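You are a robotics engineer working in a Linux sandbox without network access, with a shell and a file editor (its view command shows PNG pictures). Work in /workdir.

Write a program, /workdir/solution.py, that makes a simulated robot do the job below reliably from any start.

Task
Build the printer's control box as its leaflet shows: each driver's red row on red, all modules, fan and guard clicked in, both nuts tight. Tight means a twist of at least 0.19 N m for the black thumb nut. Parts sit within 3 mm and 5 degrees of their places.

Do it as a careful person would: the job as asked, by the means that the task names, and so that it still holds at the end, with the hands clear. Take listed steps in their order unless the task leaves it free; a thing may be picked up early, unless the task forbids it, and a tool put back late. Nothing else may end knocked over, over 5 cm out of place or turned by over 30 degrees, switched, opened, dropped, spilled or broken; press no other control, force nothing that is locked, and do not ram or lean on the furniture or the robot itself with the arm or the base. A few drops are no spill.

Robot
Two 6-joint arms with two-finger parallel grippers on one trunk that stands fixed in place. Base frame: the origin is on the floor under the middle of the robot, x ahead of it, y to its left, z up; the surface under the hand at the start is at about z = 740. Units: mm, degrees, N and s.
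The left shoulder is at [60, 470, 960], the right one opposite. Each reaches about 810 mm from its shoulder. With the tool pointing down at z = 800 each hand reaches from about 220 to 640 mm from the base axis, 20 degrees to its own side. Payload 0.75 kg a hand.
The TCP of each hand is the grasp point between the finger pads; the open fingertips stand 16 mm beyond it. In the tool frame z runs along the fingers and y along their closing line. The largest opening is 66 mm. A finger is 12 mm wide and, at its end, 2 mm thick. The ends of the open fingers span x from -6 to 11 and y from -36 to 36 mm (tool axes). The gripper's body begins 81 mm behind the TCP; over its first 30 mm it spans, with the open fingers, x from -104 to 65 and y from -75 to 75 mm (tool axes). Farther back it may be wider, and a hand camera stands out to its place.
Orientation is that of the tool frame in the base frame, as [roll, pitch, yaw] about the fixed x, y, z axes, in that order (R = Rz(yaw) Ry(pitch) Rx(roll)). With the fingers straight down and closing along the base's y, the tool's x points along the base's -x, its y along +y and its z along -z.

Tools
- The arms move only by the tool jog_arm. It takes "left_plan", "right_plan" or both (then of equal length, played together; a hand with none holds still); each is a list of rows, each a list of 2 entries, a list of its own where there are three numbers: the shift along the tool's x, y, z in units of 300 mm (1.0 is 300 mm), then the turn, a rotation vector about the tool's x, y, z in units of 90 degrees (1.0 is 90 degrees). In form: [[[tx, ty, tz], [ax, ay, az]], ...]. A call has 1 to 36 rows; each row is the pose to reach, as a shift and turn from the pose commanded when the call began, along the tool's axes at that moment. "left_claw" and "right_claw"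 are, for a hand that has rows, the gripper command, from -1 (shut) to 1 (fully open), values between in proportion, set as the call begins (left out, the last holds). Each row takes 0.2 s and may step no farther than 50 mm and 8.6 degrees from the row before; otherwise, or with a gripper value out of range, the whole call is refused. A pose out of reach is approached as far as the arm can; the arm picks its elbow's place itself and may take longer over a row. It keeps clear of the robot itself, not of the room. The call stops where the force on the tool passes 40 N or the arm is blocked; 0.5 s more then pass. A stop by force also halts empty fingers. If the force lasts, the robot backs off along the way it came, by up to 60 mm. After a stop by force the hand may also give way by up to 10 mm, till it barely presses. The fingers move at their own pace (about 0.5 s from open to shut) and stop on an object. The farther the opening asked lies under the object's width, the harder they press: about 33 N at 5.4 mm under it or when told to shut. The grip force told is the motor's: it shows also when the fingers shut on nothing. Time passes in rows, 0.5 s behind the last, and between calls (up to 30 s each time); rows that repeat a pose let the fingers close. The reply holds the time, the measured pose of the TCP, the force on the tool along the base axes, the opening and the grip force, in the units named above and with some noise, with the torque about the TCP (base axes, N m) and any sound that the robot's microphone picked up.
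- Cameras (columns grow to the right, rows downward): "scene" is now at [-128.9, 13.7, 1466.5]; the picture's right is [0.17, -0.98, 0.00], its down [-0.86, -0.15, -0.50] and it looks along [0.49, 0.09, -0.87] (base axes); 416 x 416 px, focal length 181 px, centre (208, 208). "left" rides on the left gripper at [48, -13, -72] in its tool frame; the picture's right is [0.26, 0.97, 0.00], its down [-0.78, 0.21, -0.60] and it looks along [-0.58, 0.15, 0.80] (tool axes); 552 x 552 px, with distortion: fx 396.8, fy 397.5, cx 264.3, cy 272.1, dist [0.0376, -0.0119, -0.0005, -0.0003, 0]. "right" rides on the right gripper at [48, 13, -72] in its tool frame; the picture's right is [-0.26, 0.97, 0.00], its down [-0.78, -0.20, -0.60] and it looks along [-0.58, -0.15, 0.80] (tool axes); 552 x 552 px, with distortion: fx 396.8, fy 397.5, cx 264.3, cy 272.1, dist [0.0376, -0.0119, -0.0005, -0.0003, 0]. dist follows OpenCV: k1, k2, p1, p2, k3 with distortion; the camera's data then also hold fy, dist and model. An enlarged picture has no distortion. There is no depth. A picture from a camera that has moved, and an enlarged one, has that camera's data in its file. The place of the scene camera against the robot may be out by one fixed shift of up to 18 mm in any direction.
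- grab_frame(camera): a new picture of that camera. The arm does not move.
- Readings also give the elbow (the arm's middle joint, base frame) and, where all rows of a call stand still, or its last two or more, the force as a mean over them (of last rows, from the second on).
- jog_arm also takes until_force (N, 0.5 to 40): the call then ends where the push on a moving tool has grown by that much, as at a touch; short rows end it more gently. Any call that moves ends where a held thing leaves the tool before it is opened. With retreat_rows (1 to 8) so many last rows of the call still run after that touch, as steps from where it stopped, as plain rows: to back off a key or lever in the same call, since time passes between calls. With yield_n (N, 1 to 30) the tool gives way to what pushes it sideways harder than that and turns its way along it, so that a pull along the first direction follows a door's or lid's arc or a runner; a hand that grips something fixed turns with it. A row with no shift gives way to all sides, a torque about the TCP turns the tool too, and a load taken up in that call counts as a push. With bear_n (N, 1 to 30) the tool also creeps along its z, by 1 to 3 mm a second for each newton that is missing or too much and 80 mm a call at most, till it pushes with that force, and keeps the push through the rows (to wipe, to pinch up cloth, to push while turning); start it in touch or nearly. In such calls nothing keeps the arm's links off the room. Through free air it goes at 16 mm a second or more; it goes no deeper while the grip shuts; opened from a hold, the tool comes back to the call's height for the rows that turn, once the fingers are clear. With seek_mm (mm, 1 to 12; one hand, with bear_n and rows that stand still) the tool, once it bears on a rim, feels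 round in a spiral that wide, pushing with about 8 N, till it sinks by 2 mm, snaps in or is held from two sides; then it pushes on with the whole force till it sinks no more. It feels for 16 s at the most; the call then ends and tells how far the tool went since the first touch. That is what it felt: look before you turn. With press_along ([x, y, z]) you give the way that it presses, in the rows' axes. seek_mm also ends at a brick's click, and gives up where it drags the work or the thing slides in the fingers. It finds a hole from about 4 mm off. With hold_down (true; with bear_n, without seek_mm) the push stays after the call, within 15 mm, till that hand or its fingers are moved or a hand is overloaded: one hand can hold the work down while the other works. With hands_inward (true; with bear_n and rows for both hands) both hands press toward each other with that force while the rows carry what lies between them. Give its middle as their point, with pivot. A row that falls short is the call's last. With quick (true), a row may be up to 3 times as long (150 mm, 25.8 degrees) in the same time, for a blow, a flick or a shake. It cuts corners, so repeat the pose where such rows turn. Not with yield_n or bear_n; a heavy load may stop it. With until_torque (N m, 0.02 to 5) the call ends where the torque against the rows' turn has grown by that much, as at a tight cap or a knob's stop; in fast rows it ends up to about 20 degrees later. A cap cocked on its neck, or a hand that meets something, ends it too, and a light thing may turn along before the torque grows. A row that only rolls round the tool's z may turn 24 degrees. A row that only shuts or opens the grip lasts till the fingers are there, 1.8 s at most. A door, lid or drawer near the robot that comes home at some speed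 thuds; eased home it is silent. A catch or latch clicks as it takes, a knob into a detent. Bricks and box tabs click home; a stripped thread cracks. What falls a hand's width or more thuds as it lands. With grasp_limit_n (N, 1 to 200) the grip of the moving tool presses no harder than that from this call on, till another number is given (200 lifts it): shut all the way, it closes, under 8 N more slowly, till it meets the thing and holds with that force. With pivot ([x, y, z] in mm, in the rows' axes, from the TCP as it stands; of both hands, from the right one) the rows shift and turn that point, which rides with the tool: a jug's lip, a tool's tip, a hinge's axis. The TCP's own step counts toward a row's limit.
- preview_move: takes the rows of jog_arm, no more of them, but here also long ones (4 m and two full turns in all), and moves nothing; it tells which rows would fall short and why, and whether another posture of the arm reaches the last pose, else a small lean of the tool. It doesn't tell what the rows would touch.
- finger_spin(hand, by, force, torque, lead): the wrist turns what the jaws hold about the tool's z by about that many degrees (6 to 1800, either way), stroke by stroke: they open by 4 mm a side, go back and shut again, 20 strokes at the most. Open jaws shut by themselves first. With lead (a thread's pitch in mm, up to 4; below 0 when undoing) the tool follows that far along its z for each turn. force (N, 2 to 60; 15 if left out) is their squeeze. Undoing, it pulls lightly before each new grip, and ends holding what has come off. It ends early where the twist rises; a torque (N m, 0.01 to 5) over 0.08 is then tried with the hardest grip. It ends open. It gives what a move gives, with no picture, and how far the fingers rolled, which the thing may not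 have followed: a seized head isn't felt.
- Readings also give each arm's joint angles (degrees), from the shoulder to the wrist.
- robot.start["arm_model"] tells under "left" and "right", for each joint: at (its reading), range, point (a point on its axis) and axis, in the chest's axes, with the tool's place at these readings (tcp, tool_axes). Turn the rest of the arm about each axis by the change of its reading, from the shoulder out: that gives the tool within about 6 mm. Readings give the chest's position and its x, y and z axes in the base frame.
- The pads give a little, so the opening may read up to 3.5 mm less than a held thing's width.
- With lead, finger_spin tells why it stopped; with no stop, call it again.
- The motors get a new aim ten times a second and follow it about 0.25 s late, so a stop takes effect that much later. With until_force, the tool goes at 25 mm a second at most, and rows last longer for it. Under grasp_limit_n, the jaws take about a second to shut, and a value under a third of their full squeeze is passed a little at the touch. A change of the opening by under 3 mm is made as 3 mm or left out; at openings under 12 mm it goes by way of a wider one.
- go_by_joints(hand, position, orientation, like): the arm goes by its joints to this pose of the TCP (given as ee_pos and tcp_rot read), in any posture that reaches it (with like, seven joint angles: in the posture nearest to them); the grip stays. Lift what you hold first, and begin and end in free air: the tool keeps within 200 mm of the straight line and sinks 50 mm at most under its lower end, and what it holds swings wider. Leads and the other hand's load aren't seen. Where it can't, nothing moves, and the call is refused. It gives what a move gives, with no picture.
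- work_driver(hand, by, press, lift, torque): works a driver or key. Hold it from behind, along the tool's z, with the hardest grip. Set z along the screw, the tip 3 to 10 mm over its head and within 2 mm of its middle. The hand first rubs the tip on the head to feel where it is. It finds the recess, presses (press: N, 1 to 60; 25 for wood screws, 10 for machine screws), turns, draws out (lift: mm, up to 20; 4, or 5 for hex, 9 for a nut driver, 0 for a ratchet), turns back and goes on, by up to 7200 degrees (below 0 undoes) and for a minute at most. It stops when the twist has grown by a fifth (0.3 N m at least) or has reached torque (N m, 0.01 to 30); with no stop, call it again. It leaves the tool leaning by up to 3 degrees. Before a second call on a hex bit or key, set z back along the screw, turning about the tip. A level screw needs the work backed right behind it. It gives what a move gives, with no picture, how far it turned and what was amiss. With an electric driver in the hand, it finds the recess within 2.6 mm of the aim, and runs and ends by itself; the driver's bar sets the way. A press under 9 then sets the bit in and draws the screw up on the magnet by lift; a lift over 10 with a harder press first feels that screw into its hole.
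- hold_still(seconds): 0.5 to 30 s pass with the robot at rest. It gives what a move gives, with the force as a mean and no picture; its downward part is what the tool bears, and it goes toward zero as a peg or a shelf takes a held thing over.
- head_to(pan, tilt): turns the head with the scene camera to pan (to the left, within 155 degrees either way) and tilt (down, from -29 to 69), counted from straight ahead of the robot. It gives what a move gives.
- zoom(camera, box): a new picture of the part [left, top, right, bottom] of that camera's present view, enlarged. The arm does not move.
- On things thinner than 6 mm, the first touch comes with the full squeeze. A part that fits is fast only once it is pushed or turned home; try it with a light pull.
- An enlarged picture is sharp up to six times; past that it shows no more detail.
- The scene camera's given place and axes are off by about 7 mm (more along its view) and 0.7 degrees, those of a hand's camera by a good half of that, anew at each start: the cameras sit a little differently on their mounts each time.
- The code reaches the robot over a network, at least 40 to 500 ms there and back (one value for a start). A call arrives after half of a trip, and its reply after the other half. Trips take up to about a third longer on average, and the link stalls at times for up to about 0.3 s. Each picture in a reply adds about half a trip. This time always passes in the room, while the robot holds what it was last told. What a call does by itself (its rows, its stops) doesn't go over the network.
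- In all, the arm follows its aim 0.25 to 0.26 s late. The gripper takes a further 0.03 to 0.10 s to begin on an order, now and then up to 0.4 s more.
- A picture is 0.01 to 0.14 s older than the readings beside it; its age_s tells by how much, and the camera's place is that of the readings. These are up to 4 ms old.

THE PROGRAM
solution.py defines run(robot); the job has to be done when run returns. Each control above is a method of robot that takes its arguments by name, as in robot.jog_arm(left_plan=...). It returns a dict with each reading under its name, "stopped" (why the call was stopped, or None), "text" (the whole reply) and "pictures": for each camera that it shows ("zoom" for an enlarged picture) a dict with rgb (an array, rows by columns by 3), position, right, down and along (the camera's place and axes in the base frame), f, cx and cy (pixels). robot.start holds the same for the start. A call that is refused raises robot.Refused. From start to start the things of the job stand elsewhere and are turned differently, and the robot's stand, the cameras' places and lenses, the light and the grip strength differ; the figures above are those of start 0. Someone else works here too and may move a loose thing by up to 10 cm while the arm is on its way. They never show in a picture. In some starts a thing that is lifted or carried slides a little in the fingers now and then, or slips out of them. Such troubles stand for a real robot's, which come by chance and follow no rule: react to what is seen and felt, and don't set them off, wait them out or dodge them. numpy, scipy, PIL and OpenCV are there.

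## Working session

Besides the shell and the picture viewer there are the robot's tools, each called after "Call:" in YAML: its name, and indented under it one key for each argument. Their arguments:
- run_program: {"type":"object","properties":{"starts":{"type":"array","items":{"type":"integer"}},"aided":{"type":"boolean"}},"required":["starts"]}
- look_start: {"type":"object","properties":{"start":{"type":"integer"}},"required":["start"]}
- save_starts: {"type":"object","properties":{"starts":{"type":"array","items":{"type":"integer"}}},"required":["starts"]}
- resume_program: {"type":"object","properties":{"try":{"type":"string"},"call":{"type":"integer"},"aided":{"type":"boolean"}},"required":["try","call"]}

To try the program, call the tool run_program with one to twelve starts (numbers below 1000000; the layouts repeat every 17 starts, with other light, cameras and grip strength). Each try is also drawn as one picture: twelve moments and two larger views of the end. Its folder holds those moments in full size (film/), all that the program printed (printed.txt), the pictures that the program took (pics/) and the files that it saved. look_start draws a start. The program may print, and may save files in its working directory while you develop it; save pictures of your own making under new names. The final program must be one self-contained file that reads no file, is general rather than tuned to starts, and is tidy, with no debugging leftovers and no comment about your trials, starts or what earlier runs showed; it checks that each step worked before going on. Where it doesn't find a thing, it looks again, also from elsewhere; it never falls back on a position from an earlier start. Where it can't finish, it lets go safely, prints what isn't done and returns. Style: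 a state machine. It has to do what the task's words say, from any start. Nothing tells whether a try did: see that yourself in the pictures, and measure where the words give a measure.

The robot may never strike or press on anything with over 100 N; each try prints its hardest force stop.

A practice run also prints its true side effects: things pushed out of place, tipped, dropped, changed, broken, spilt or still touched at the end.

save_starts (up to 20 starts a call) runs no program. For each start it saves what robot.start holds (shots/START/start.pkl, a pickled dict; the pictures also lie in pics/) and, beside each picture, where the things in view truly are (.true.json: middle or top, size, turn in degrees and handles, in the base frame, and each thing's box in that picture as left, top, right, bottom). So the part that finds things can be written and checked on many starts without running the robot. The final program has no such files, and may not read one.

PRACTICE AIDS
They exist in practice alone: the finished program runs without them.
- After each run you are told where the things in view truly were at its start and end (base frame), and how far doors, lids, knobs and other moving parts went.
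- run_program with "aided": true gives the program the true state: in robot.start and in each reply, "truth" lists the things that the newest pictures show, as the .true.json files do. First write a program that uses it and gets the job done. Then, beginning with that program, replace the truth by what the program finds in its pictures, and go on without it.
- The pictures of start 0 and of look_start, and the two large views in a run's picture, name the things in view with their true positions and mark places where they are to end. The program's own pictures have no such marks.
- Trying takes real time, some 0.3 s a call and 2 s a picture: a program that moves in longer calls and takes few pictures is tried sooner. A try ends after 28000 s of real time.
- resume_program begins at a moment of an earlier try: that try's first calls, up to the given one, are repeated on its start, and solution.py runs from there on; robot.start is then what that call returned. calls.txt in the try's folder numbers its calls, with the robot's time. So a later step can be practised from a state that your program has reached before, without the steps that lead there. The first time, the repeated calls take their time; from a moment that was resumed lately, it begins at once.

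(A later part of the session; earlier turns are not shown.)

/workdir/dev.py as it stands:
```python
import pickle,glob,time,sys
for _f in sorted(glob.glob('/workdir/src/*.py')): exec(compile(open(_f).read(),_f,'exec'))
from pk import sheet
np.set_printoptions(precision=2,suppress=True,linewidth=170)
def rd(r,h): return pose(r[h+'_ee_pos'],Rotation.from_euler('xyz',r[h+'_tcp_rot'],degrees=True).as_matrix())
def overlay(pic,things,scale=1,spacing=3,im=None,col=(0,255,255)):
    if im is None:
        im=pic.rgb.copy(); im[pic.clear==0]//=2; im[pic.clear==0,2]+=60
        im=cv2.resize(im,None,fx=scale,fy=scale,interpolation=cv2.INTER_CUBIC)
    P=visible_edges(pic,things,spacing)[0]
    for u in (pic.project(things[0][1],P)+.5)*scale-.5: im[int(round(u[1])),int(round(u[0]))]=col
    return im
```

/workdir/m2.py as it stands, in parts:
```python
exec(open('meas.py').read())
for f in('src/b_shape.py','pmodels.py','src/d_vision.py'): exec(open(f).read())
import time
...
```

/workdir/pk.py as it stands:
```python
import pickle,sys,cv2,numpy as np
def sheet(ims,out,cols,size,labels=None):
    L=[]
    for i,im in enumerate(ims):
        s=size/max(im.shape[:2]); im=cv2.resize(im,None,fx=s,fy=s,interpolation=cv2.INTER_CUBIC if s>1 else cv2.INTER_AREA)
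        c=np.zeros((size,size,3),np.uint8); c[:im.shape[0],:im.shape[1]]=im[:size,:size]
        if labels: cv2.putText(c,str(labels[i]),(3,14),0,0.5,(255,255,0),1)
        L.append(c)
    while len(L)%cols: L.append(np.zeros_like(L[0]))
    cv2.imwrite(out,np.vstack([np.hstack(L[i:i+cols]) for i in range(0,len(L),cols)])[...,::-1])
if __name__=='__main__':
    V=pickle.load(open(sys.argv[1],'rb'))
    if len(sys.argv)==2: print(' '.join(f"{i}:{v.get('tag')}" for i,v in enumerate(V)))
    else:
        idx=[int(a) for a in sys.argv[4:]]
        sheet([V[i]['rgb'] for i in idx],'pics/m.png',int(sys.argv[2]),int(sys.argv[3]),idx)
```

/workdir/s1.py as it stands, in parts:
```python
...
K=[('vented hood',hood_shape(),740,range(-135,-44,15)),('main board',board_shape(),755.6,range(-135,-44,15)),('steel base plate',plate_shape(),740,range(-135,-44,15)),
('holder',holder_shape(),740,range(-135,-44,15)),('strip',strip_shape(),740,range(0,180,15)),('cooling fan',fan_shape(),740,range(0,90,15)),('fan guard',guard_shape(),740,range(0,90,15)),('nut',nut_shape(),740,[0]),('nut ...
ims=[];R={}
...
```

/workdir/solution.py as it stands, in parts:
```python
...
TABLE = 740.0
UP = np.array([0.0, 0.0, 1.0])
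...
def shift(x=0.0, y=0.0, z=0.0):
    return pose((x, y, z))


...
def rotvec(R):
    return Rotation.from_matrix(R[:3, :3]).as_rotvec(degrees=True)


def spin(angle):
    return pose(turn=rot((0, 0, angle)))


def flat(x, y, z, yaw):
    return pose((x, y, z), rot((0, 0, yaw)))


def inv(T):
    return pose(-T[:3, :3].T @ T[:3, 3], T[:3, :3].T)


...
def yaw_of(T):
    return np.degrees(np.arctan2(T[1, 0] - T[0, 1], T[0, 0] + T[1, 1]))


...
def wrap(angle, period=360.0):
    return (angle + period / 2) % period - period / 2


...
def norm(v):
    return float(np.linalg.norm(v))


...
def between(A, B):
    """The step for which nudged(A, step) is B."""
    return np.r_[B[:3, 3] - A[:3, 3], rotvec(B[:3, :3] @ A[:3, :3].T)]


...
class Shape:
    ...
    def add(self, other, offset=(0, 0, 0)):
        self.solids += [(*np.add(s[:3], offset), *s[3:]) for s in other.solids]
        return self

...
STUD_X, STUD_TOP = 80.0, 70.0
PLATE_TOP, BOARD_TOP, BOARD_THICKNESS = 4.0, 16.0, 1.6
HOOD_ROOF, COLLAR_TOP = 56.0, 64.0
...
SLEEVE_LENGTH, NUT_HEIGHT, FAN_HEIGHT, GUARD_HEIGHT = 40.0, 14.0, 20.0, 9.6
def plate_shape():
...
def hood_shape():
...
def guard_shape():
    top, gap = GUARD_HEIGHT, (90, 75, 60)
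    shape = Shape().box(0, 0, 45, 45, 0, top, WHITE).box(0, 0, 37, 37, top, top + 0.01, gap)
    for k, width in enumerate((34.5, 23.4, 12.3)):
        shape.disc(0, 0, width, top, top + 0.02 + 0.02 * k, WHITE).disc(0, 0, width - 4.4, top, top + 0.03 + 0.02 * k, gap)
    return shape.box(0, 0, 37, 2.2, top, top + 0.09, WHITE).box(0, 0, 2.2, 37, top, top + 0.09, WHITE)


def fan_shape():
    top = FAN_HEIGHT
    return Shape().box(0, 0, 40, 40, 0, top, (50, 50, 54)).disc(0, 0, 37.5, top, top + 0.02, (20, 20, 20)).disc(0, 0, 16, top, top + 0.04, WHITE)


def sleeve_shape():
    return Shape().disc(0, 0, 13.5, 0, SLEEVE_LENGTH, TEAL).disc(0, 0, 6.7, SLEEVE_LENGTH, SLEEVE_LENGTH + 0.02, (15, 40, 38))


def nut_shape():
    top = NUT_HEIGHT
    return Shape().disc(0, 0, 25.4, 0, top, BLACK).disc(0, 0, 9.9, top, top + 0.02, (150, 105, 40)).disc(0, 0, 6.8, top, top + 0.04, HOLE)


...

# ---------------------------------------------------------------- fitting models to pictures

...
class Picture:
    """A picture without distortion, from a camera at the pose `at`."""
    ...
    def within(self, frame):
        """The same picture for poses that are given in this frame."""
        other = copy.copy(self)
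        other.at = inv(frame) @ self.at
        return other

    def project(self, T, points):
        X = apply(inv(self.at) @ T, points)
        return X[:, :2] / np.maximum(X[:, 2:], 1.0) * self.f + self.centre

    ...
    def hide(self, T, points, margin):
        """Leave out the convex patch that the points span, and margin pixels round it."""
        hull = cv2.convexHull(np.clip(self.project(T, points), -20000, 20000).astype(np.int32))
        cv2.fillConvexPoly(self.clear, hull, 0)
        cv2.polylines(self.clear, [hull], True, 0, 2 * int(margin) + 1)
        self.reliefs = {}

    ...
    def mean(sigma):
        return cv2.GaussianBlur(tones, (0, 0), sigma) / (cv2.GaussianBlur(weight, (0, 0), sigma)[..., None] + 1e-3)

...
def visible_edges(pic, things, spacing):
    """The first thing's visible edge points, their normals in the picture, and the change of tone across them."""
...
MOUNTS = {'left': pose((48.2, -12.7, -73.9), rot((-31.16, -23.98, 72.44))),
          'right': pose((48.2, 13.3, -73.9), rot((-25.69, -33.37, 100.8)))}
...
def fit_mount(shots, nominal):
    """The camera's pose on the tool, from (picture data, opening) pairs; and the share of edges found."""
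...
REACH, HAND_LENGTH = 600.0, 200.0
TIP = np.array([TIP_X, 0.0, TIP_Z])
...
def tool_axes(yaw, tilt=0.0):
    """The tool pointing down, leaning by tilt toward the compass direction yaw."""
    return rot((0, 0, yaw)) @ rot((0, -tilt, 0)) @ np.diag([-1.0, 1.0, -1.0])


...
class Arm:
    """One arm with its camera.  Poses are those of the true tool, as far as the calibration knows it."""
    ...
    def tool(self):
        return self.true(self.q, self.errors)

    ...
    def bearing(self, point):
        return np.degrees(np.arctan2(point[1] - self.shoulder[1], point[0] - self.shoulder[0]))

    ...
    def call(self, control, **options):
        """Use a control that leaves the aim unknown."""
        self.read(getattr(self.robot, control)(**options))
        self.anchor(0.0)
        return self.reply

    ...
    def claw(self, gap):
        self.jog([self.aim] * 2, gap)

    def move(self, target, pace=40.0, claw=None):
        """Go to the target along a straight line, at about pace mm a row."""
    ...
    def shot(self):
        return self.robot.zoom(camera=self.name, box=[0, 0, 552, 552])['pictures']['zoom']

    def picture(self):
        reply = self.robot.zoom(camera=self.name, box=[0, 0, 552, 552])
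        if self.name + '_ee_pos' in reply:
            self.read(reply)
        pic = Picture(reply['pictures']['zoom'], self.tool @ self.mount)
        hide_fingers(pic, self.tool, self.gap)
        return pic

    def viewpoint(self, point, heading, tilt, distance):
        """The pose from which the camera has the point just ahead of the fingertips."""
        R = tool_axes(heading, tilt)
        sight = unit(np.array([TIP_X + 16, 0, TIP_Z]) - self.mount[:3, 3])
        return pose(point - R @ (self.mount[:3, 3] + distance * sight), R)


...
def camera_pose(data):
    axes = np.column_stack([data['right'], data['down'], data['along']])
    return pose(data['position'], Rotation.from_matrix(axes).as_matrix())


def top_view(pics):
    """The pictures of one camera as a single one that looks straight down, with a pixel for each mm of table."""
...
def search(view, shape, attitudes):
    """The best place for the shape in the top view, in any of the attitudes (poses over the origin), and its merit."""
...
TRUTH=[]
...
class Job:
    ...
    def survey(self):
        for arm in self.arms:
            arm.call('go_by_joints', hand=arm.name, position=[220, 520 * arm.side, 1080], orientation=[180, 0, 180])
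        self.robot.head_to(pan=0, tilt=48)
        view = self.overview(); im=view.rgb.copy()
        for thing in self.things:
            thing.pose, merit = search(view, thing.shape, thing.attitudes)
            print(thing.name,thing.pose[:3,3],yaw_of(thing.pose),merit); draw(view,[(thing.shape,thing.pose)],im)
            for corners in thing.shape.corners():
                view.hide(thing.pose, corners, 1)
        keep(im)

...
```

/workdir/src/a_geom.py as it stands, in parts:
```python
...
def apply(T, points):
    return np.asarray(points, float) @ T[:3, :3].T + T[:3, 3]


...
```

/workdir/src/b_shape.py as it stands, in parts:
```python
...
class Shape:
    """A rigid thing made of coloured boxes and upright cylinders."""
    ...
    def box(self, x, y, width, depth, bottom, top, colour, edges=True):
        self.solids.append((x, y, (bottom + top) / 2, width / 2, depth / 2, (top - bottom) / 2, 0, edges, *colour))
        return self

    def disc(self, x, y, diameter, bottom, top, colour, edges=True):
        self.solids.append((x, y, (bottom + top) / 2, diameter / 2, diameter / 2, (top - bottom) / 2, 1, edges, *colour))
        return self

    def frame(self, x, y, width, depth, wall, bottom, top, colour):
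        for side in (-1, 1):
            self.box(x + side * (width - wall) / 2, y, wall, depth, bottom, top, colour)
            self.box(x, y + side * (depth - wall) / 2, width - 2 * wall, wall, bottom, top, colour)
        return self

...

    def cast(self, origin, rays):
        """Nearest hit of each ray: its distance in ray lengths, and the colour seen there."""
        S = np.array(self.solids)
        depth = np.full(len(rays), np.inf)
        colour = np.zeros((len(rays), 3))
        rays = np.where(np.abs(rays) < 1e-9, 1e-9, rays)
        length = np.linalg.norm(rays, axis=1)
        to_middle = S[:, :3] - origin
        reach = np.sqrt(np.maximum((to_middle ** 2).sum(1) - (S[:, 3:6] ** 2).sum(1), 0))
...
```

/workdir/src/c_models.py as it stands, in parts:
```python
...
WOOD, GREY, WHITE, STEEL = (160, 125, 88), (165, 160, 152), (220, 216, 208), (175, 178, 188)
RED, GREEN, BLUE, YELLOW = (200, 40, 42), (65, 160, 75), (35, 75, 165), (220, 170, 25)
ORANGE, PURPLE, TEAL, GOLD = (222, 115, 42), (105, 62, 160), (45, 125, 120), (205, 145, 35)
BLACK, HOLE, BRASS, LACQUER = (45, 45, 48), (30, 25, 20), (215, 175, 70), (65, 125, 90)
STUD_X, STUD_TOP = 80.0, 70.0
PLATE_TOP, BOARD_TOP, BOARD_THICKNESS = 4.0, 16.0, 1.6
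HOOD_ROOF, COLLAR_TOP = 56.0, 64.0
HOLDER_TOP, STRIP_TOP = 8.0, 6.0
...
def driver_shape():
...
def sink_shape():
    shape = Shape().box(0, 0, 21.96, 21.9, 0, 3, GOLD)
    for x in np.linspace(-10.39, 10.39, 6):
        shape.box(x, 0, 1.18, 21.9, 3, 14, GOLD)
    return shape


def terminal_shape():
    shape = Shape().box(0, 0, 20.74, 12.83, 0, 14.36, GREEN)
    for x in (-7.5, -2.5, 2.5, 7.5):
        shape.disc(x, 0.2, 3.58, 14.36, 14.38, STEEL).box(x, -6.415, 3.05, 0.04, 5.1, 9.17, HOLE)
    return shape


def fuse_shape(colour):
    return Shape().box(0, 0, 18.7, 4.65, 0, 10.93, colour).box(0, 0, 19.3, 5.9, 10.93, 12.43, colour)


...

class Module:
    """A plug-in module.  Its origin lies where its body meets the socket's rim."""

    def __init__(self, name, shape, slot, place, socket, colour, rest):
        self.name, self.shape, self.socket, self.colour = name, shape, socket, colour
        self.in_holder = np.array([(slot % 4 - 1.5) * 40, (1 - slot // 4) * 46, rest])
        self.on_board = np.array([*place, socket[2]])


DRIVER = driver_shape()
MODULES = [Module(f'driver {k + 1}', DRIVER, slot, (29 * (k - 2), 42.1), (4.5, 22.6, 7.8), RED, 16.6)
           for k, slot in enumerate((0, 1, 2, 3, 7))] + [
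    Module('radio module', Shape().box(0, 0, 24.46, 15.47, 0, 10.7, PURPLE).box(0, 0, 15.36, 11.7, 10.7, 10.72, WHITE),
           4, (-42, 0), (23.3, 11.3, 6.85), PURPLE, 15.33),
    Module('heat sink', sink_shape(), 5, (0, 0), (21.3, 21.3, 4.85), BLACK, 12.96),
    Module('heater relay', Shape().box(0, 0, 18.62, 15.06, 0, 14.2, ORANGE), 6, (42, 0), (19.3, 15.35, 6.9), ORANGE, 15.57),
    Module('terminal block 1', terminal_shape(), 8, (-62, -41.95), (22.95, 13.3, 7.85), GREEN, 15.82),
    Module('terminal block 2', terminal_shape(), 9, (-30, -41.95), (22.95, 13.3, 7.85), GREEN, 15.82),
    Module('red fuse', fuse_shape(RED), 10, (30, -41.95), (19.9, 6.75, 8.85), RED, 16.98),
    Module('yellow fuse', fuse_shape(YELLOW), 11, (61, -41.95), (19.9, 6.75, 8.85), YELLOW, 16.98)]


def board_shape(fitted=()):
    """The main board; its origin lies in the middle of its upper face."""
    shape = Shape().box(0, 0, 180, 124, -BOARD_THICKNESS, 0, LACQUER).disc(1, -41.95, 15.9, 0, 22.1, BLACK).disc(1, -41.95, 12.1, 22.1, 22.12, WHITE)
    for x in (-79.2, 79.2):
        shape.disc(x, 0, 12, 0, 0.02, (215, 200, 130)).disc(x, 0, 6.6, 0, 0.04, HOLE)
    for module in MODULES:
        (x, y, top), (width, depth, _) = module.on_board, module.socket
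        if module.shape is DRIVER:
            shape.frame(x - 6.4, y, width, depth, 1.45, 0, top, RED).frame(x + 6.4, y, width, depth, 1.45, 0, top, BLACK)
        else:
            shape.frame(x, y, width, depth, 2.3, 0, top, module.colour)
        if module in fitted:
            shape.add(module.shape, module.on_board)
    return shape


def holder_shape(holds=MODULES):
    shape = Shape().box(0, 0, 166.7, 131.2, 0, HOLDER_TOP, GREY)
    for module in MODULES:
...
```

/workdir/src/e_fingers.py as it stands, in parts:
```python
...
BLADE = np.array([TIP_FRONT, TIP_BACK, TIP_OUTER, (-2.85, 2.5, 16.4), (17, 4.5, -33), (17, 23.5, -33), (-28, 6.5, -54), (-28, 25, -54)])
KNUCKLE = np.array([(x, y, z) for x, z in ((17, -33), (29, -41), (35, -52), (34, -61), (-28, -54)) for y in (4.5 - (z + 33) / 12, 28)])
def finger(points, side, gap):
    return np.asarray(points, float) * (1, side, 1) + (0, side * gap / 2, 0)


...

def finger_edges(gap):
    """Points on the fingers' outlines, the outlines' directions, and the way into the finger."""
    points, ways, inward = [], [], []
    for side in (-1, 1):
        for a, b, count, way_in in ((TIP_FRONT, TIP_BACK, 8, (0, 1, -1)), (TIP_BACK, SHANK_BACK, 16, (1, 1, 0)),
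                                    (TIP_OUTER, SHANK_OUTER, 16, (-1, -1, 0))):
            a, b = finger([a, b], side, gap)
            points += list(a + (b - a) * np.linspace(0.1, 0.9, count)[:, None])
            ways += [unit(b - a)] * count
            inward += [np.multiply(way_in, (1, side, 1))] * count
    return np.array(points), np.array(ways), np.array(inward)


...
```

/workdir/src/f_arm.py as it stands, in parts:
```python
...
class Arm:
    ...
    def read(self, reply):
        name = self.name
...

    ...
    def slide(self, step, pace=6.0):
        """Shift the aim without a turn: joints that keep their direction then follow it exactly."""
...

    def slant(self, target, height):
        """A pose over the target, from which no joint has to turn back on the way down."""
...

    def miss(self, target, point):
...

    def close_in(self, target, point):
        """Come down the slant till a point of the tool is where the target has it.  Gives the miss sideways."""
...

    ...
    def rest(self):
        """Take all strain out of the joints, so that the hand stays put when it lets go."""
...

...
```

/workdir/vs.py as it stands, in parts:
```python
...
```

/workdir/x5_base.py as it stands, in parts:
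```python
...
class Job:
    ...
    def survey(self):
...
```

```bash
cd /workdir && python - <<'EOF'
s=open('src/b_shape.py').read()
s=s.replace('''    def cast(self, origin, rays):''','''    def distance(self, points):
        """How far each point lies from the nearest solid."""
        S = np.array(self.solids, 'f4')
        offset = np.abs(points.astype('f4')[:, None] - S[:, :3])
        outside = np.maximum(offset - S[:, 3:6], 0) ** 2
        radial = np.maximum(np.hypot(offset[..., 0], offset[..., 1]) - S[:, 3], 0) ** 2
        return np.sqrt((np.where(S[:, 6] > 0, radial, outside[..., 0] + outside[..., 1]) + outside[..., 2]).min(1))

    def cast(self, origin, rays):''')
open('src/b_shape.py','w').write(s)

s=open('src/c_models.py').read()
s=s.replace("PLATE_TOP, BOARD_TOP, BOARD_THICKNESS = 4.0, 16.0, 1.6","PLATE_TOP, BOARD_TOP, BOARD_THICKNESS, REST_TOP = 4.0, 18.6, 1.6, 14.0")
a=s.index("class Module:")
s=s[:a]+'''class Module:
    """A plug-in module.  Its origin lies where its body meets the socket's rim."""

    def __init__(self, name, shape, slot, place, socket, colour, rest, floor, width):
        self.name, self.shape, self.socket, self.colour = name, shape, socket, colour
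        self.in_holder = np.array([(slot % 4 - 1.5) * 40, (1 - slot // 4) * 46, rest])
        self.on_board = np.array([*place, socket[2]])
        self.floor, self.width = floor, width


DRIVER = driver_shape()
RADIO = Shape().box(0, 0, 24.46, 15.47, 0, 10.7, PURPLE).box(0, 0, 15.36, 11.7, 10.7, 10.72, WHITE)
MODULES = [Module(f'driver {k + 1}', DRIVER, slot, (29 * (k - 2), 42.1), (4.5, 22.6, 7.8), RED, 16.6, 5.3, 14.8)
           for k, slot in enumerate((0, 1, 2, 3, 7))] + [
    Module('heater relay', Shape().box(0, 0, 18.62, 15.06, 0, 14.2, ORANGE), 6, (42, 0), (19.3, 15.35, 6.9), ORANGE, 15.57, 2, 15.1),
    Module('heat sink', sink_shape(), 5, (0, 0), (21.3, 21.3, 4.85), BLACK, 12.96, 2, 21.9),
    Module('radio module', RADIO, 4, (-42, 0), (23.3, 11.3, 6.85), PURPLE, 15.33, 1, 15.5),
    Module('yellow fuse', fuse_shape(YELLOW), 11, (61, -41.95), (19.9, 6.75, 8.85), YELLOW, 16.98, 2, 5.5),
    Module('red fuse', fuse_shape(RED), 10, (30, -41.95), (19.9, 6.75, 8.85), RED, 16.98, 2, 5.5),
    Module('left terminal block', terminal_shape(), 8, (-62, -41.95), (22.95, 13.3, 7.85), GREEN, 15.82, 2, 12.8),
    Module('right terminal block', terminal_shape(), 9, (-30, -41.95), (22.95, 13.3, 7.85), GREEN, 15.82, 2, 12.8)]
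CAPACITOR = (1, -41.95)


def board_shape():
    """The main board; its origin lies in the middle of its upper face."""
    shape = Shape().box(0, 0, 180, 124, -BOARD_THICKNESS, 0, LACQUER)
    shape.disc(*CAPACITOR, 15.9, 0, 22.1, BLACK).disc(*CAPACITOR, 12.1, 22.1, 22.12, WHITE)
    for x in (-79.2, 79.2):
        shape.disc(x, 0, 12, 0, 0.02, (215, 200, 130)).disc(x, 0, 6.6, 0, 0.04, HOLE)
    for module in MODULES:
        (x, y, top), (width, depth, _) = module.on_board, module.socket
        if module.shape is DRIVER:
            shape.frame(x - 6.4, y, width, depth, 1.45, 0, top, RED).frame(x + 6.4, y, width, depth, 1.45, 0, top, BLACK)
        else:
            shape.frame(x, y, width, depth, 2.3, 0, top, module.colour)
    return shape


def holder_shape():
    shape = Shape().box(0, 0, 166.7, 131.2, 0, HOLDER_TOP, GREY)
    for module in MODULES:
        x, y, top = module.in_holder
        for offset in (-6.4, 6.4) if module.shape is DRIVER else (0,):
            shape.box(x + offset, y, module.socket[0] + 0.7, module.socket[1] + 0.7, HOLDER_TOP, top, GREY)
    return shape


def strip_shape():
    return Shape().box(0, 0, 92.7, 33, 0, STRIP_TOP, GREY)


def rest_shape():
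    """Room for the rest on which the main board waits."""
    return Shape().box(0, 0, 150, 110, 0, REST_TOP, WOOD, edges=False)
'''
open('src/c_models.py','w').write(s)

s=open('src/e_fingers.py').read()
s=s.replace('''def finger_edges(gap):''','''def lattice(low, high, spacing):
    return np.stack(np.meshgrid(*(np.linspace(a, b, int((b - a) / spacing) + 2) for a, b in zip(low, high))), 3).reshape(-1, 3)


def hand_points(mount, gap):
    """Points all over the fingers, the camera and the gripper's body, in the tool frame."""
    share = np.r_[np.linspace(0, 0.5, 8), 0.65, 0.8, 1][:, None, None]
    blade = (BLADE[:4] + share * (BLADE[[4, 6, 5, 7]] - BLADE[:4])).reshape(-1, 3)
    fingers = [finger(np.vstack([blade, KNUCKLE]), side, gap) for side in (-1, 1)]
    return np.vstack(fingers + [apply(mount, lattice((-22, -22, -20), (22, 22, 0), 14)), lattice((-104, -75, -111), (65, 75, -81), 31)])


def finger_edges(gap):''')
open('src/e_fingers.py','w').write(s)
EOF
python - <<'EOF'
import sys; sys.path.insert(0,'/workdir')
import os; os.chdir('/workdir')
exec(open('dev.py').read())
for s in (4,8,):
    P,TR=pickle.load(open(sorted(glob.glob(f'runs/00[67]_start{s}/survey.pkl'))[-1],'rb'))
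    print(len(P)); 
    for t in (TR if isinstance(TR[0],dict) else TR[0]): print(str(t)[:260])
    break
EOF
```

```text
7
{'name': 'steel base plate', 'centre': [455.0, 71.0, 775.0], 'size': [204.0, 148.0, 70.0], 'yaw': -95.0, 'tilt': 0, 'foot_top_z': [740.0, 810.0]}
{'name': 'main board', 'centre': [421.0, 303.0, 766.0], 'size': [180.0, 124.0, 24.0], 'yaw': -89.0, 'tilt': 0, 'foot_top_z': [754.0, 778.0]}
{'name': 'vented hood', 'centre': [665.0, 334.0, 772.0], 'size': [200.0, 144.0, 64.0], 'yaw': -72.0, 'tilt': 0, 'foot_top_z': [740.0, 804.0]}
{'name': 'motor driver', 'centre': [518.0, -133.0, 761.0], 'size': [18.0, 22.0, 22.0], 'yaw': -100.0, 'tilt': 0, 'foot_top_z': [750.0, 772.0]}
{'name': 'motor driver', 'centre': [512.0, -172.0, 761.0], 'size': [18.0, 22.0, 22.0], 'yaw': -100.0, 'tilt': 0, 'foot_top_z': [750.0, 772.0]}
{'name': 'motor driver', 'centre': [505.0, -212.0, 761.0], 'size': [18.0, 22.0, 22.0], 'yaw': -100.0, 'tilt': 0, 'foot_top_z': [750.0, 772.0]}
{'name': 'motor driver', 'centre': [498.0, -251.0, 761.0], 'size': [18.0, 22.0, 22.0], 'yaw': -100.0, 'tilt': 0, 'foot_top_z': [750.0, 772.0]}
{'name': 'motor driver', 'centre': [453.0, -243.0, 761.0], 'size': [18.0, 22.0, 22.0], 'yaw': -100.0, 'tilt': 0, 'foot_top_z': [750.0, 772.0]}
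{'name': 'radio module', 'centre': [473.0, -125.0, 757.0], 'size': [25.0, 16.0, 17.0], 'yaw': -100.0, 'tilt': 0, 'foot_top_z': [749.0, 766.0]}
{'name': 'heat sink', 'centre': [466.0, -164.0, 758.0], 'size': [22.0, 22.0, 17.0], 'yaw': -100.0, 'tilt': 0, 'foot_top_z': [750.0, 767.0]}
{'name': 'heater relay', 'centre': [459.0, -204.0, 759.0], 'size': [19.0, 16.0, 21.0], 'yaw': -100.0, 'tilt': 0, 'foot_top_z': [749.0, 770.0]}
{'name': 'terminal block', 'centre': [428.0, -117.0, 759.0], 'size': [21.0, 13.0, 21.0], 'yaw': -100.0, 'tilt': 0, 'foot_top_z': [749.0, 770.0]}
{'name': 'terminal block', 'centre': [421.0, -156.0, 759.0], 'size': [21.0, 13.0, 21.0], 'yaw': -100.0, 'tilt': 0, 'foot_top_z': [749.0, 770.0]}
{'name': 'red blade fuse', 'centre': [414.0, -196.0, 760.0], 'size': [19.0, 5.0, 19.0], 'yaw': -100.0, 'tilt': 0, 'foot_top_z': [750.0, 769.0]}
{'name': 'yellow blade fuse', 'centre': [407.0, -235.0, 760.0], 'size': [19.0, 5.0, 19.0], 'yaw': -100.0, 'tilt': 0, 'foot_top_z': [750.0, 769.0]}
{'name': 'cooling fan', 'centre': [639.0, 115.0, 750.0], 'size': [40.0, 40.0, 20.0], 'yaw': -114.0, 'tilt': 0, 'foot_top_z': [740.0, 760.0]}
```

```bash
cd /workdir && cat > src/h_things.py <<'EOF'


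# ---------------------------------------------------------------- the things on the table

FACING = range(-135, -44, 15)


class Thing:
    """A rigid thing.  Its base is the thing or the arm that carries it, or None on the table."""

    def __init__(self, name, shape, yaws=FACING, stand=0.0):
        self.name, self.shape, self.yaws, self.stand = name, shape, yaws, stand
        self.base, self.local = None, None

    def put(self, base, local):
        self.base, self.local = base, local
        return self

    @property
    def pose(self):
        return self.local if self.base is None else self.base.pose @ self.local

    @property
    def root(self):
        return self.base.root if isinstance(self.base, Thing) else self

    def found_at(self, T):
        """Move the whole stack that this thing belongs to."""
        self.root.local = T @ inv(self.pose) @ self.root.local

    def levelled(self):
        """The pose, if the lowest thing of its stack stands squarely on the table."""
        T = self.root.pose
        return flat(T[0, 3], T[1, 3], TABLE + self.root.stand, yaw_of(T)) @ inv(T) @ self.pose


class Part(Thing):
    """A thing to be fitted."""

    def hold_by(self, floor, top, width, headings, centre=(0, 0)):
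        """The fingers take it between floor and top, leaning toward one of the headings."""
        self.floor, self.top, self.width, self.headings, self.centre = floor, top, width, headings, centre
        self.opening = min(width + 14, 66)
        return self

    def belongs(self, home, seat, entry, turns=(0,)):
        """It ends at seat on home, which it first meets when it is entry mm higher."""
        self.home, self.seat, self.entry, self.turns = home, shift(*seat), entry, turns
        return self

    def grip(self, heading, tilt):
        """The tool's pose in the part's frame."""
        R, half = tool_axes(heading, tilt), (self.top - self.floor) / 2
        beyond = (half - 5 * np.sin(np.radians(abs(tilt)))) / np.cos(np.radians(tilt))
        return pose((*self.centre, self.floor + half) + R @ (beyond * UP - TIP), R)


def raised(T, height):
    return shift(z=height) @ T
EOF
cat > src/i_job.py <<'EOF'


# ---------------------------------------------------------------- the job

CRUISE = TABLE + 110.0
SQUARE, ROUND = range(0, 360, 90), range(0, 360, 15)


class Job:

    def __init__(self, robot):
        self.robot = robot
        self.left, self.right = self.arms = [Arm(robot, 'left'), Arm(robot, 'right')]
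        self.plate, self.holder = Thing('base plate', plate_shape()), Thing('module holder', holder_shape())
        self.strip, self.rest = Thing('sleeve strip', strip_shape(), range(0, 180, 15)), Thing('board rest', rest_shape())
        self.board = Part('main board', board_shape()).put(self.rest, shift(z=REST_TOP + BOARD_THICKNESS))
        self.board.hold_by(9, 22, 15.9, (0, 180), CAPACITOR).belongs(self.plate, (0, 0, BOARD_TOP), STUD_TOP - BOARD_TOP + BOARD_THICKNESS)
        self.modules = [Part(m.name, m.shape).put(self.holder, shift(*m.in_holder))
                        .hold_by(m.floor, m.shape.corners()[..., 2].max(), m.width, (0, 180))
                        .belongs(self.board, m.on_board, min(m.socket[2] - 1, 7)) for m in MODULES]
        self.sleeves = [Part(f'{name} sleeve', sleeve_shape()).put(self.strip, shift(26 * side, 0, STRIP_TOP))
                        .hold_by(20, SLEEVE_LENGTH, 13.5, ROUND)
                        .belongs(self.plate, (STUD_X * side, 0, BOARD_TOP), STUD_TOP - BOARD_TOP, ROUND)
                        for name, side in (('left', -1), ('right', 1))]
        self.hood = Part('hood', hood_shape()).hold_by(HOOD_ROOF + 1, COLLAR_TOP, 45.4, SQUARE)
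        self.hood.belongs(self.plate, (0, 0, PLATE_TOP), STUD_TOP - PLATE_TOP - HOOD_ROOF + 2)
        self.nuts = [Part(f'{name} nut', nut_shape(), [0]).hold_by(3, NUT_HEIGHT, 25.4, ROUND)
                     .belongs(self.plate, (STUD_X * side, 0, PLATE_TOP + HOOD_ROOF), STUD_TOP - PLATE_TOP - HOOD_ROOF, ROUND)
                     for name, side in (('left', -1), ('right', 1))]
        self.fan = Part('fan', fan_shape(), range(-135, -45, 15)).hold_by(10, FAN_HEIGHT, 40, SQUARE)
        self.fan.belongs(self.hood, (0, 0, HOOD_ROOF), COLLAR_TOP - HOOD_ROOF)
        self.guard = Part('fan guard', guard_shape(), range(-135, -45, 15)).hold_by(1.5, GUARD_HEIGHT, 45, SQUARE)
        self.guard.belongs(self.fan, (0, 0, FAN_HEIGHT - 7), 7)
        self.things = [self.hood, self.holder, self.plate, self.rest, self.board, self.strip, self.fan, self.guard,
                       *self.nuts, *self.modules, *self.sleeves]

    # ---- what is where

    def whole(self, thing, without=None):
        """The shape of a thing with all that it carries."""
        shape = Shape().add(thing.shape)
        for other in self.things:
            if other.base is thing and other is not without:
                shape.add(self.whole(other, without), other.local[:3, 3])
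        return shape

    def scenery(self, without=None):
        """The shape and pose of each stack, leaving out one thing with all that it carries."""
        return [(self.whole(thing, without), thing.pose) for thing in self.things
                if thing.root is thing and thing is not without and thing.local is not None]

    def look(self, arm, thing, doubt, pic=None):
        """Measure a thing that lies within doubt mm of where it is thought to be.  Gives the share of its edges found."""
        spread = (doubt, doubt, 1.5, 0.5, 0.5, max(1, doubt / 4))
        T, share = locate(pic or arm.picture(), [(self.whole(thing), thing.levelled())] + self.scenery(thing), doubt, spread)
        if share > 0.35:
            thing.found_at(T)
        return share

    def look_in_hand(self, arm, part, pic=None):
        pic = (pic or arm.picture()).within(arm.tool)
        others = [(shape, inv(arm.tool) @ T) for shape, T in self.scenery(part)]
        T, share = locate(pic, [(part.shape, part.local)] + others, 1, (1, 0.4, 0.7, 0.7, 2, 1))
        return T, share

    def overview(self):
        data = self.robot.grab_frame(camera='scene')['pictures']['scene']
        whole = Picture(data, camera_pose(data))
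        pics = []
        for x in (370, 640):
            for y in (370, 150, -50, -250):
                (u, v), = whole.project(np.eye(4), [(x, y, TABLE + 15)])
                half = 0.2 * whole.f
                box = [int(u - half), int(v - half), int(u + half), int(v + half)]
                data = self.robot.zoom(camera='scene', box=box)['pictures']['zoom']
                pics.append(Picture(data, camera_pose(data)))
        return top_view(pics)

    def survey(self):
        for arm in self.arms:
            arm.call('go_by_joints', hand=arm.name, position=[220, 520 * arm.side, 1080], orientation=[180, 0, 180])
        self.robot.head_to(pan=0, tilt=48)
        view = self.overview()
        for thing in (self.hood, self.holder, self.plate, self.board, self.strip, self.fan, self.guard, *self.nuts):
            thing.root.local = shift(z=TABLE)
            shape = self.whole(thing)
            T, merit = search(view, shape, [spin(yaw) @ thing.pose for yaw in thing.yaws])
            thing.found_at(T)
            for corners in shape.corners():
                view.hide(T, corners, 1)

    def calibrate(self):
        sightings = []
        rough = {thing: thing.pose for thing in (self.board, self.holder, self.plate)}
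        for arm, own in ((self.left, self.board), (self.right, self.holder)):
            shots = []
            for gap in (43, 23, 66):
                arm.claw(gap)
                shots.append((arm.shot(), arm.gap))
            arm.mount, share = fit_mount(shots, MOUNTS[arm.name])
            views = ((own, 0, 0, 300), (own, -50, 0, 260), (own, 50, 10, 260), (own, 0, 30, 240), (own, -25, -10, 210),
                     (own, 70, 0, 220), (own, -70, 15, 280), (own, 25, 20, 200),
                     (self.plate, 0, 25, 300), (self.plate, 35, 10, 260), (self.plate, -35, 15, 240))
            for k, (thing, turn, tilt, distance) in enumerate(views):
                point = thing.pose[:3, 3]
                arm.move(arm.viewpoint(point, arm.bearing(point) + turn, tilt, distance))
                doubt = 45 if sum(s[0] is arm for s in sightings) < 3 or k == 8 else 10
                T, share = locate(arm.picture(), [(self.whole(thing), thing.pose)], doubt, (30, 30, 30, 4, 4, 4))
                if share > 0.35:
                    sightings.append((arm, arm.q, thing, inv(arm.tool) @ T))
                if k in (0, 2, 7, 10):
                    for seen, T in calibrate(self.arms, sightings).items():
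                        seen.found_at(T)
            self.park(arm)
        drift = np.mean([thing.pose[:3, 3] - T[:3, 3] for thing, T in rough.items()], axis=0)
        for thing in (self.hood, self.strip, self.fan, self.guard, *self.nuts):
            thing.found_at(shift(*drift[:2]) @ thing.pose)

    # ---- moving about

    def travel(self, arm, *targets, claw=None):
        """Go to the first target at a height that clears everything, and on through the others."""
        hang = max([part.floor + 10 for part in self.things if part.base is arm] + [0])
        ends = [raised(T, max(CRUISE + hang - apply(T, TIP)[2], 0)) for T in (arm.tool, targets[0])]
        arm.move(*ends, *targets, claw=claw)

    def park(self, arm):
        self.travel(arm, pose((220, 520 * arm.side, 1080), tool_axes(0)))

    def strain(self, arm, tool, hand, scenery):
        """How awkward a pose of the tool is, for the arm's reach and for the room round the hand."""
        stretch, turn = arm.stretch(tool), abs(wrap(yaw_of(tool @ pose(turn=tool_axes(0))) - arm.bearing(tool[:3, 3])))
        if stretch > REACH or turn > 125:
            return np.inf
        points = apply(tool, hand)
        room = points[:, 2] - TABLE
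        for shape, T in scenery:
            if norm(T[:3, 3] - tool[:3, 3]) < 300:
                room = np.minimum(room, shape.distance(apply(inv(T), points)))
        needed = 1 + 0.05 * np.linalg.norm(hand - TIP, axis=1)
        tight = (needed / np.maximum(room, 0.01)).max()
        return np.inf if tight > 2 else 0.25 * max(stretch - 560, 0) + 0.03 * turn + 10 * tight ** 2

    def plan(self, part, goal, arms):
        """The best arm, grip and turn with which to take the part and set it down at the goal."""
        best = (np.inf, None, None, None)
        scenery = self.scenery(part)
        for arm in arms:
            hand = hand_points(arm.mount, part.opening)
            for tilt in range(0, 55, 3):
                if 0.3 * tilt > best[0]:
                    break
                there = {}
                for heading in part.headings:
                    grip = part.grip(heading, tilt)
                    here = self.strain(arm, part.pose @ grip, hand, scenery) + 0.3 * tilt
                    for turn in part.turns if here < best[0] else ():
                        key = (heading + turn) % 360
                        if key not in there:
                            there[key] = self.strain(arm, goal @ spin(turn) @ grip, hand, scenery)
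                        if here + there[key] < best[0]:
                            best = (here + there[key], arm, grip, turn)
        return best[1:]

    def hover(self, arm, target, high):
        """Go to the foot of the slant over the target; high is the first look's height, if any."""
        if high:
            self.travel(arm, arm.slant(target, high))
        else:
            arm.move(arm.slant(target, 36), arm.slant(target, 20), pace=15)

    def pick(self, arm, part, grip):
        sight = part.base or part
        sight = part if sight is self.rest else sight
        depth = part.top - part.floor + 2
        self.travel(arm, arm.slant(raised(part.pose @ grip, depth), 70), claw=part.opening)
        self.look(arm, sight, 15)
        self.hover(arm, raised(part.pose @ grip, depth), 0)
        self.look(arm, sight, 3)
        arm.close_in(raised(part.pose @ grip, depth), TIP)
        arm.slide(arm.miss(part.pose @ grip, TIP) * UP)
        arm.claw(0)
        part.put(arm, inv(arm.tool) @ part.pose)
        self.look_in_hand(arm, part)
        arm.move(raised(arm.tool, 25), pace=8)
        part.local = self.look_in_hand(arm, part)[0]

    def offer(self, arm, part, turn):
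        """Bring the part to just over where it first meets its home."""
        def target():
            return raised(part.home.pose @ part.seat @ spin(turn), part.entry + 1.5) @ inv(part.local)
        self.travel(arm, arm.slant(target(), 70))
        pic = arm.picture()
        self.look(arm, part.home, 10, pic)
        self.look_in_hand(arm, part, pic)
        self.hover(arm, target(), 0)
        pic = arm.picture()
        self.look(arm, part.home, 2, pic)
        part.local = self.look_in_hand(arm, part, pic)[0]
        arm.close_in(target(), apply(part.local, (0, 0, -part.entry)) if part in self.modules else part.local[:3, 3])

    def proud(self, part):
        """How far the part is from its seat, in its home's axes."""
        return (inv(part.home.pose @ part.seat) @ part.pose)[:3, 3]

    def let_go(self, arm, part):
        arm.rest()
        arm.claw(part.opening)
        arm.move(raised(arm.tool, 45), pace=12)
EOF
cat > hooks.py <<'EOF'

# ======== development hooks (not part of the final program)
import pickle,io,os,sys,time
np.set_printoptions(precision=2,suppress=True,linewidth=200)
SHOTS=[]; CALLS=[0]; TRUTH=[]; JOB=[None]
_LOG=open('log.txt','w',buffering=1)
def log(*a): print(*a,file=_LOG)
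class Counting:
    def __init__(s,r): s.__dict__['r']=r
    def __getattr__(s,k):
        v=getattr(s.r,k)
        if k in('start','Refused') or not callable(v): return v
        def f(**a):
            CALLS[0]+=1; r=v(**a)
            extra=[l for l in r['text'].split('\n') if not l.startswith(('time_s','left_','right_','chest','head pan','left joints','right joints','stops so far'))]
            if k!='zoom' and extra: log('   <%d %s>'%(CALLS[0],k),' | '.join(extra)[:400])
            if 'truth' in r: TRUTH[:]=r['truth']
            return r
        return f
def draw(pic,things,im=None,col=(0,255,255)):
    if im is None: im=pic.rgb.copy(); im[pic.clear==0,2]|=48
    try:
        P=visible_edges(pic,things,4)[0]
        for u in pic.project(things[0][1],P): im[int(round(u[1])),int(round(u[0]))]=col
    except Exception as e: pass
    return im
def keep(im,text=''):
    im=np.ascontiguousarray(im); cv2.putText(im,'%d c%d %s'%(len(SHOTS),CALLS[0],text),(3,14),0,.5,(255,255,0),1)
    cv2.imwrite('v%03d.jpg'%len(SHOTS),im[...,::-1],[1,93]); SHOTS.append(1); return len(SHOTS)-1
_locate=locate
def locate(pic,things,doubt,spread,*a,**k):
    t0=time.time(); T,s=_locate(pic,things,doubt,spread,*a,**k); t0=time.time()-t0
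    n=keep(draw(pic,[(things[0][0],T)]+list(things[1:])),'%.2f'%s)
    log('   v%d c%d %s doubt %g share %.2f moved'%(n,CALLS[0],sys._getframe(1).f_code.co_name,doubt,s),between(things[0][1],T),'%.1fs'%t0)
    return T,s
def _wrap(name):
    f=getattr(Arm,name)
    def g(s,*a,**k):
        try: return f(s,*a,**k)
        finally:
            held=[t for t in JOB[0].things if t.base is s] if JOB[0] else []
            x=''
            if name=='move': x='err %s'%between(a[-1],s.tool)
            elif name=='close_in': x='miss %s askew %s'%(s.miss(*a),between(a[0],s.tool)[3:])
            elif a: x=str(a[0])
            if held and norm(JOB[0].proud(held[0]))<80: x+=' proud %s'%JOB[0].proud(held[0])
            log(' c%d %s %s %s F%s gap %.1f/%.0f'%(CALLS[0],s.name[0],name,x,np.round(s.force,0),s.gap,s.reply[s.name+'_grip_force']))
    setattr(Arm,name,g)
for _n in ('move','slide','close_in','bear','rest','claw'): _wrap(_n)
_GL={}
def _globals():
    if not _GL:
        for k,m in enumerate(MODULES): _GL['m%d'%k]=m
        _GL['DRIVER']=DRIVER
        for k,v in list(globals().items()):
            if isinstance(v,type) and v.__module__==__name__: _GL['c'+k]=v
    return _GL
def save_state(job,name):
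    class P(pickle.Pickler):
        def persistent_id(s,o):
            if isinstance(o,Counting): return 'robot'
            for k,v in _globals().items():
                if o is v: return k
    with open('state_%d.pkl'%CALLS[0],'wb') as f: P(f).dump((job,CALLS[0]))
    log('== state',name,'at call',CALLS[0])
def load_state(path,robot):
    class U(pickle.Unpickler):
        def persistent_load(s,k): return robot if k=='robot' else _globals()[k]
    job,CALLS[0]=U(open(path,'rb')).load(); JOB[0]=job; return job
EOF
cat > x9.py <<'EOF'
def run(robot):
    job=JOB[0]=Job(Counting(robot))
    job.survey(); job.calibrate(); save_state(job,'cal')
    B=job.board
    arm,grip,turn=job.plan(B,job.plate.pose@B.seat,[job.left]); log('grip',grip[:3,3],rotvec(grip))
    job.pick(arm,B,grip); job.offer(arm,B,turn)
    arm.slide(-job.proud(B)[2]*UP,5)
    arm.slide(-2*UP)
    save_state(job,'on studs')
EOF
cat src/*.py hooks.py x9.py > solution.py
```

```text
(no output)
```

Call:
run_program:
  starts: [4]

```text
start 4: the program ran to its end; ended at 179 s after 91 calls; force stops 0; side effects: cb board is still touched; cb board does not stay where it was left; picture: runs/020_start4/film.png
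truly, at the start (base frame, mm): steel base plate middle [455.0, 71.0, 775.0], turned -95.0 degrees; main board middle [421.0, 303.0, 766.0], turned -89.0 degrees; vented hood middle [665.0, 334.0, 772.0], turned -72.0 degrees; motor driver middle [518.0, -133.0, 761.0], turned -100.0 degrees; motor driver middle [512.0, -172.0, 761.0], turned -100.0 degrees; motor driver middle [505.0, -212.0, 761.0], turned -100.0 degrees; motor driver middle [498.0, -251.0, 761.0], turned -100.0 degrees; motor driver middle [453.0, -243.0, 761.0], turned -100.0 degrees; radio module middle [473.0, -125.0, 757.0], turned -100.0 degrees; heat sink middle [466.0, -164.0, 758.0], turned -100.0 degrees; heater relay middle [459.0, -204.0, 759.0], turned -100.0 degrees; terminal block middle [428.0, -117.0, 759.0], turned -100.0 degrees; terminal block middle [421.0, -156.0, 759.0], turned -100.0 degrees; red blade fuse middle [414.0, -196.0, 760.0], turned -100.0 degrees; yellow blade fuse middle [407.0, -235.0, 760.0], turned -100.0 degrees; cooling fan middle [639.0, 115.0, 750.0], turned -114.0 degrees
truly, at the end (base frame, mm): steel base plate middle [455.0, 71.0, 775.0], turned -95.0 degrees; main board middle [453.0, 66.0, 824.0], turned -93.0 degrees; vented hood middle [665.0, 334.0, 772.0], turned -72.0 degrees; motor driver middle [512.0, -172.0, 761.0], turned -100.0 degrees; motor driver middle [505.0, -212.0, 761.0], turned -100.0 degrees; motor driver middle [498.0, -251.0, 761.0], turned -100.0 degrees; motor driver middle [453.0, -243.0, 761.0], turned -100.0 degrees; radio module middle [473.0, -125.0, 757.0], turned -100.0 degrees; heat sink middle [466.0, -164.0, 758.0], turned -100.0 degrees; heater relay middle [459.0, -204.0, 759.0], turned -100.0 degrees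; terminal block middle [428.0, -117.0, 759.0], turned -100.0 degrees; terminal block middle [421.0, -156.0, 759.0], turned -100.0 degrees; red blade fuse middle [414.0, -196.0, 760.0], turned -100.0 degrees; yellow blade fuse middle [407.0, -235.0, 760.0], turned -100.0 degrees; cooling fan middle [639.0, 115.0, 750.0], turned -114.0 degrees; fan guard middle [597.0, 30.0, 745.0], turned -88.0 degrees
```

```bash
cd /workdir && grep -A100 '== state cal' runs/020_start4/log.txt; python vs.py - 3 460 22-30
```

```text
== state cal at call 70
grip [  3.1  -41.95  25.  ] [  0. 180.   0.]
 c71 l move err [ 2.3  -0.38  2.07  0.01 -0.62 -0.35] F[-6.  3.  3.] gap 29.9/0
   v22 c72 look doubt 15 share 0.77 moved [ 0.18 -0.25 -0.24  0.09  0.09  0.05] 0.4s
 c73 l move err [-1.73  1.56 -1.51  0.33  0.28  0.38] F[-6.  4.  4.] gap 29.9/0
   v23 c74 look doubt 3 share 0.67 moved [ 0.11 -0.17  0.01  0.09  0.14 -0.  ] 0.4s
 c75 l slide [  2.17  -4.31 -10.93] F[-8.  5.  4.] gap 29.9/0
 c76 l slide [ 1.71 -2.28 -5.04] F[-9.  6.  3.] gap 29.9/0
 c77 l slide [ 1.21 -1.68 -2.17] F[-9.  6.  4.] gap 29.9/0
 c77 l close_in miss [-0.32  0.19  0.04] askew [0.38 0.34 0.31] F[-9.  6.  4.] gap 29.9/0
 c78 l slide [ -0.     0.   -14.96] F[-5.  3.  5.] gap 29.9/0
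 c79 l claw 0 F[-0. -0.  7.] gap 15.0/33
   v24 c80 look_in_hand doubt 1 share 0.21 moved [-0.6   0.39 -0.39  0.11  0.31  0.06] 0.0s
 c81 l move err [ 0.91 -0.09  0.41  0.11  0.06 -0.47] F[ -1.   1. -11.] gap 15.0/32
   v25 c82 look_in_hand doubt 1 share 0.21 moved [-0.62  0.29 -0.31  0.16  0.28  0.08] 0.0s
 c83 l move err [-2.14  1.21 -0.92 -0.08 -0.17 -0.08] F[-11.  10.  -4.] gap 15.0/33
   v26 c84 look doubt 10 share 0.00 moved [ 5.66 -3.48  0.52 -0.07  0.08 -0.71] 0.3s
   v27 c84 look_in_hand doubt 1 share 0.23 moved [ 0.12  0.28 -0.27  0.28  0.12  0.09] 0.0s
 c85 l move err [ 0.11 -1.81  0.96 -0.   -0.05  0.3 ] proud [-4.1   0.16 75.49] F[-11.  12.  -0.] gap 15.0/33
   v28 c86 look doubt 2 share 0.96 moved [-0.93  0.07  0.05  0.    0.    0.07] 0.0s
   v29 c86 look_in_hand doubt 1 share 0.23 moved [ 0.14  0.33 -0.3   0.17  0.15  0.03] 0.0s
 c87 l slide [ -0.99  -2.45 -12.75] proud [ 1.05  2.53 66.6 ] F[ 1. -0.  2.] gap 15.0/33
 c88 l slide [-1.59  0.81 -7.86] proud [ 1.26  1.79 58.73] F[ 3. -3.  4.] gap 15.0/33
 c89 l slide [-1.68  1.4  -4.23] proud [-0.04 -0.41 53.55] F[ 5. -6.  7.] gap 15.0/32
 c89 l close_in miss [ 0.41 -0.07  0.95] askew [-0.29 -0.41 -0.02] proud [-0.04 -0.41 53.55] F[ 5. -6.  7.] gap 15.0/32
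 c90 l slide [ -0.    -0.   -53.55] proud [ 8.12  2.61 29.82] F[-14.  12.  26.] gap 22.1/33
 c91 l slide [-0. -0. -2.] proud [ 8.62  2.56 29.52] F[-14.  13.  28.] gap 22.3/33
== state on studs at call 91
```

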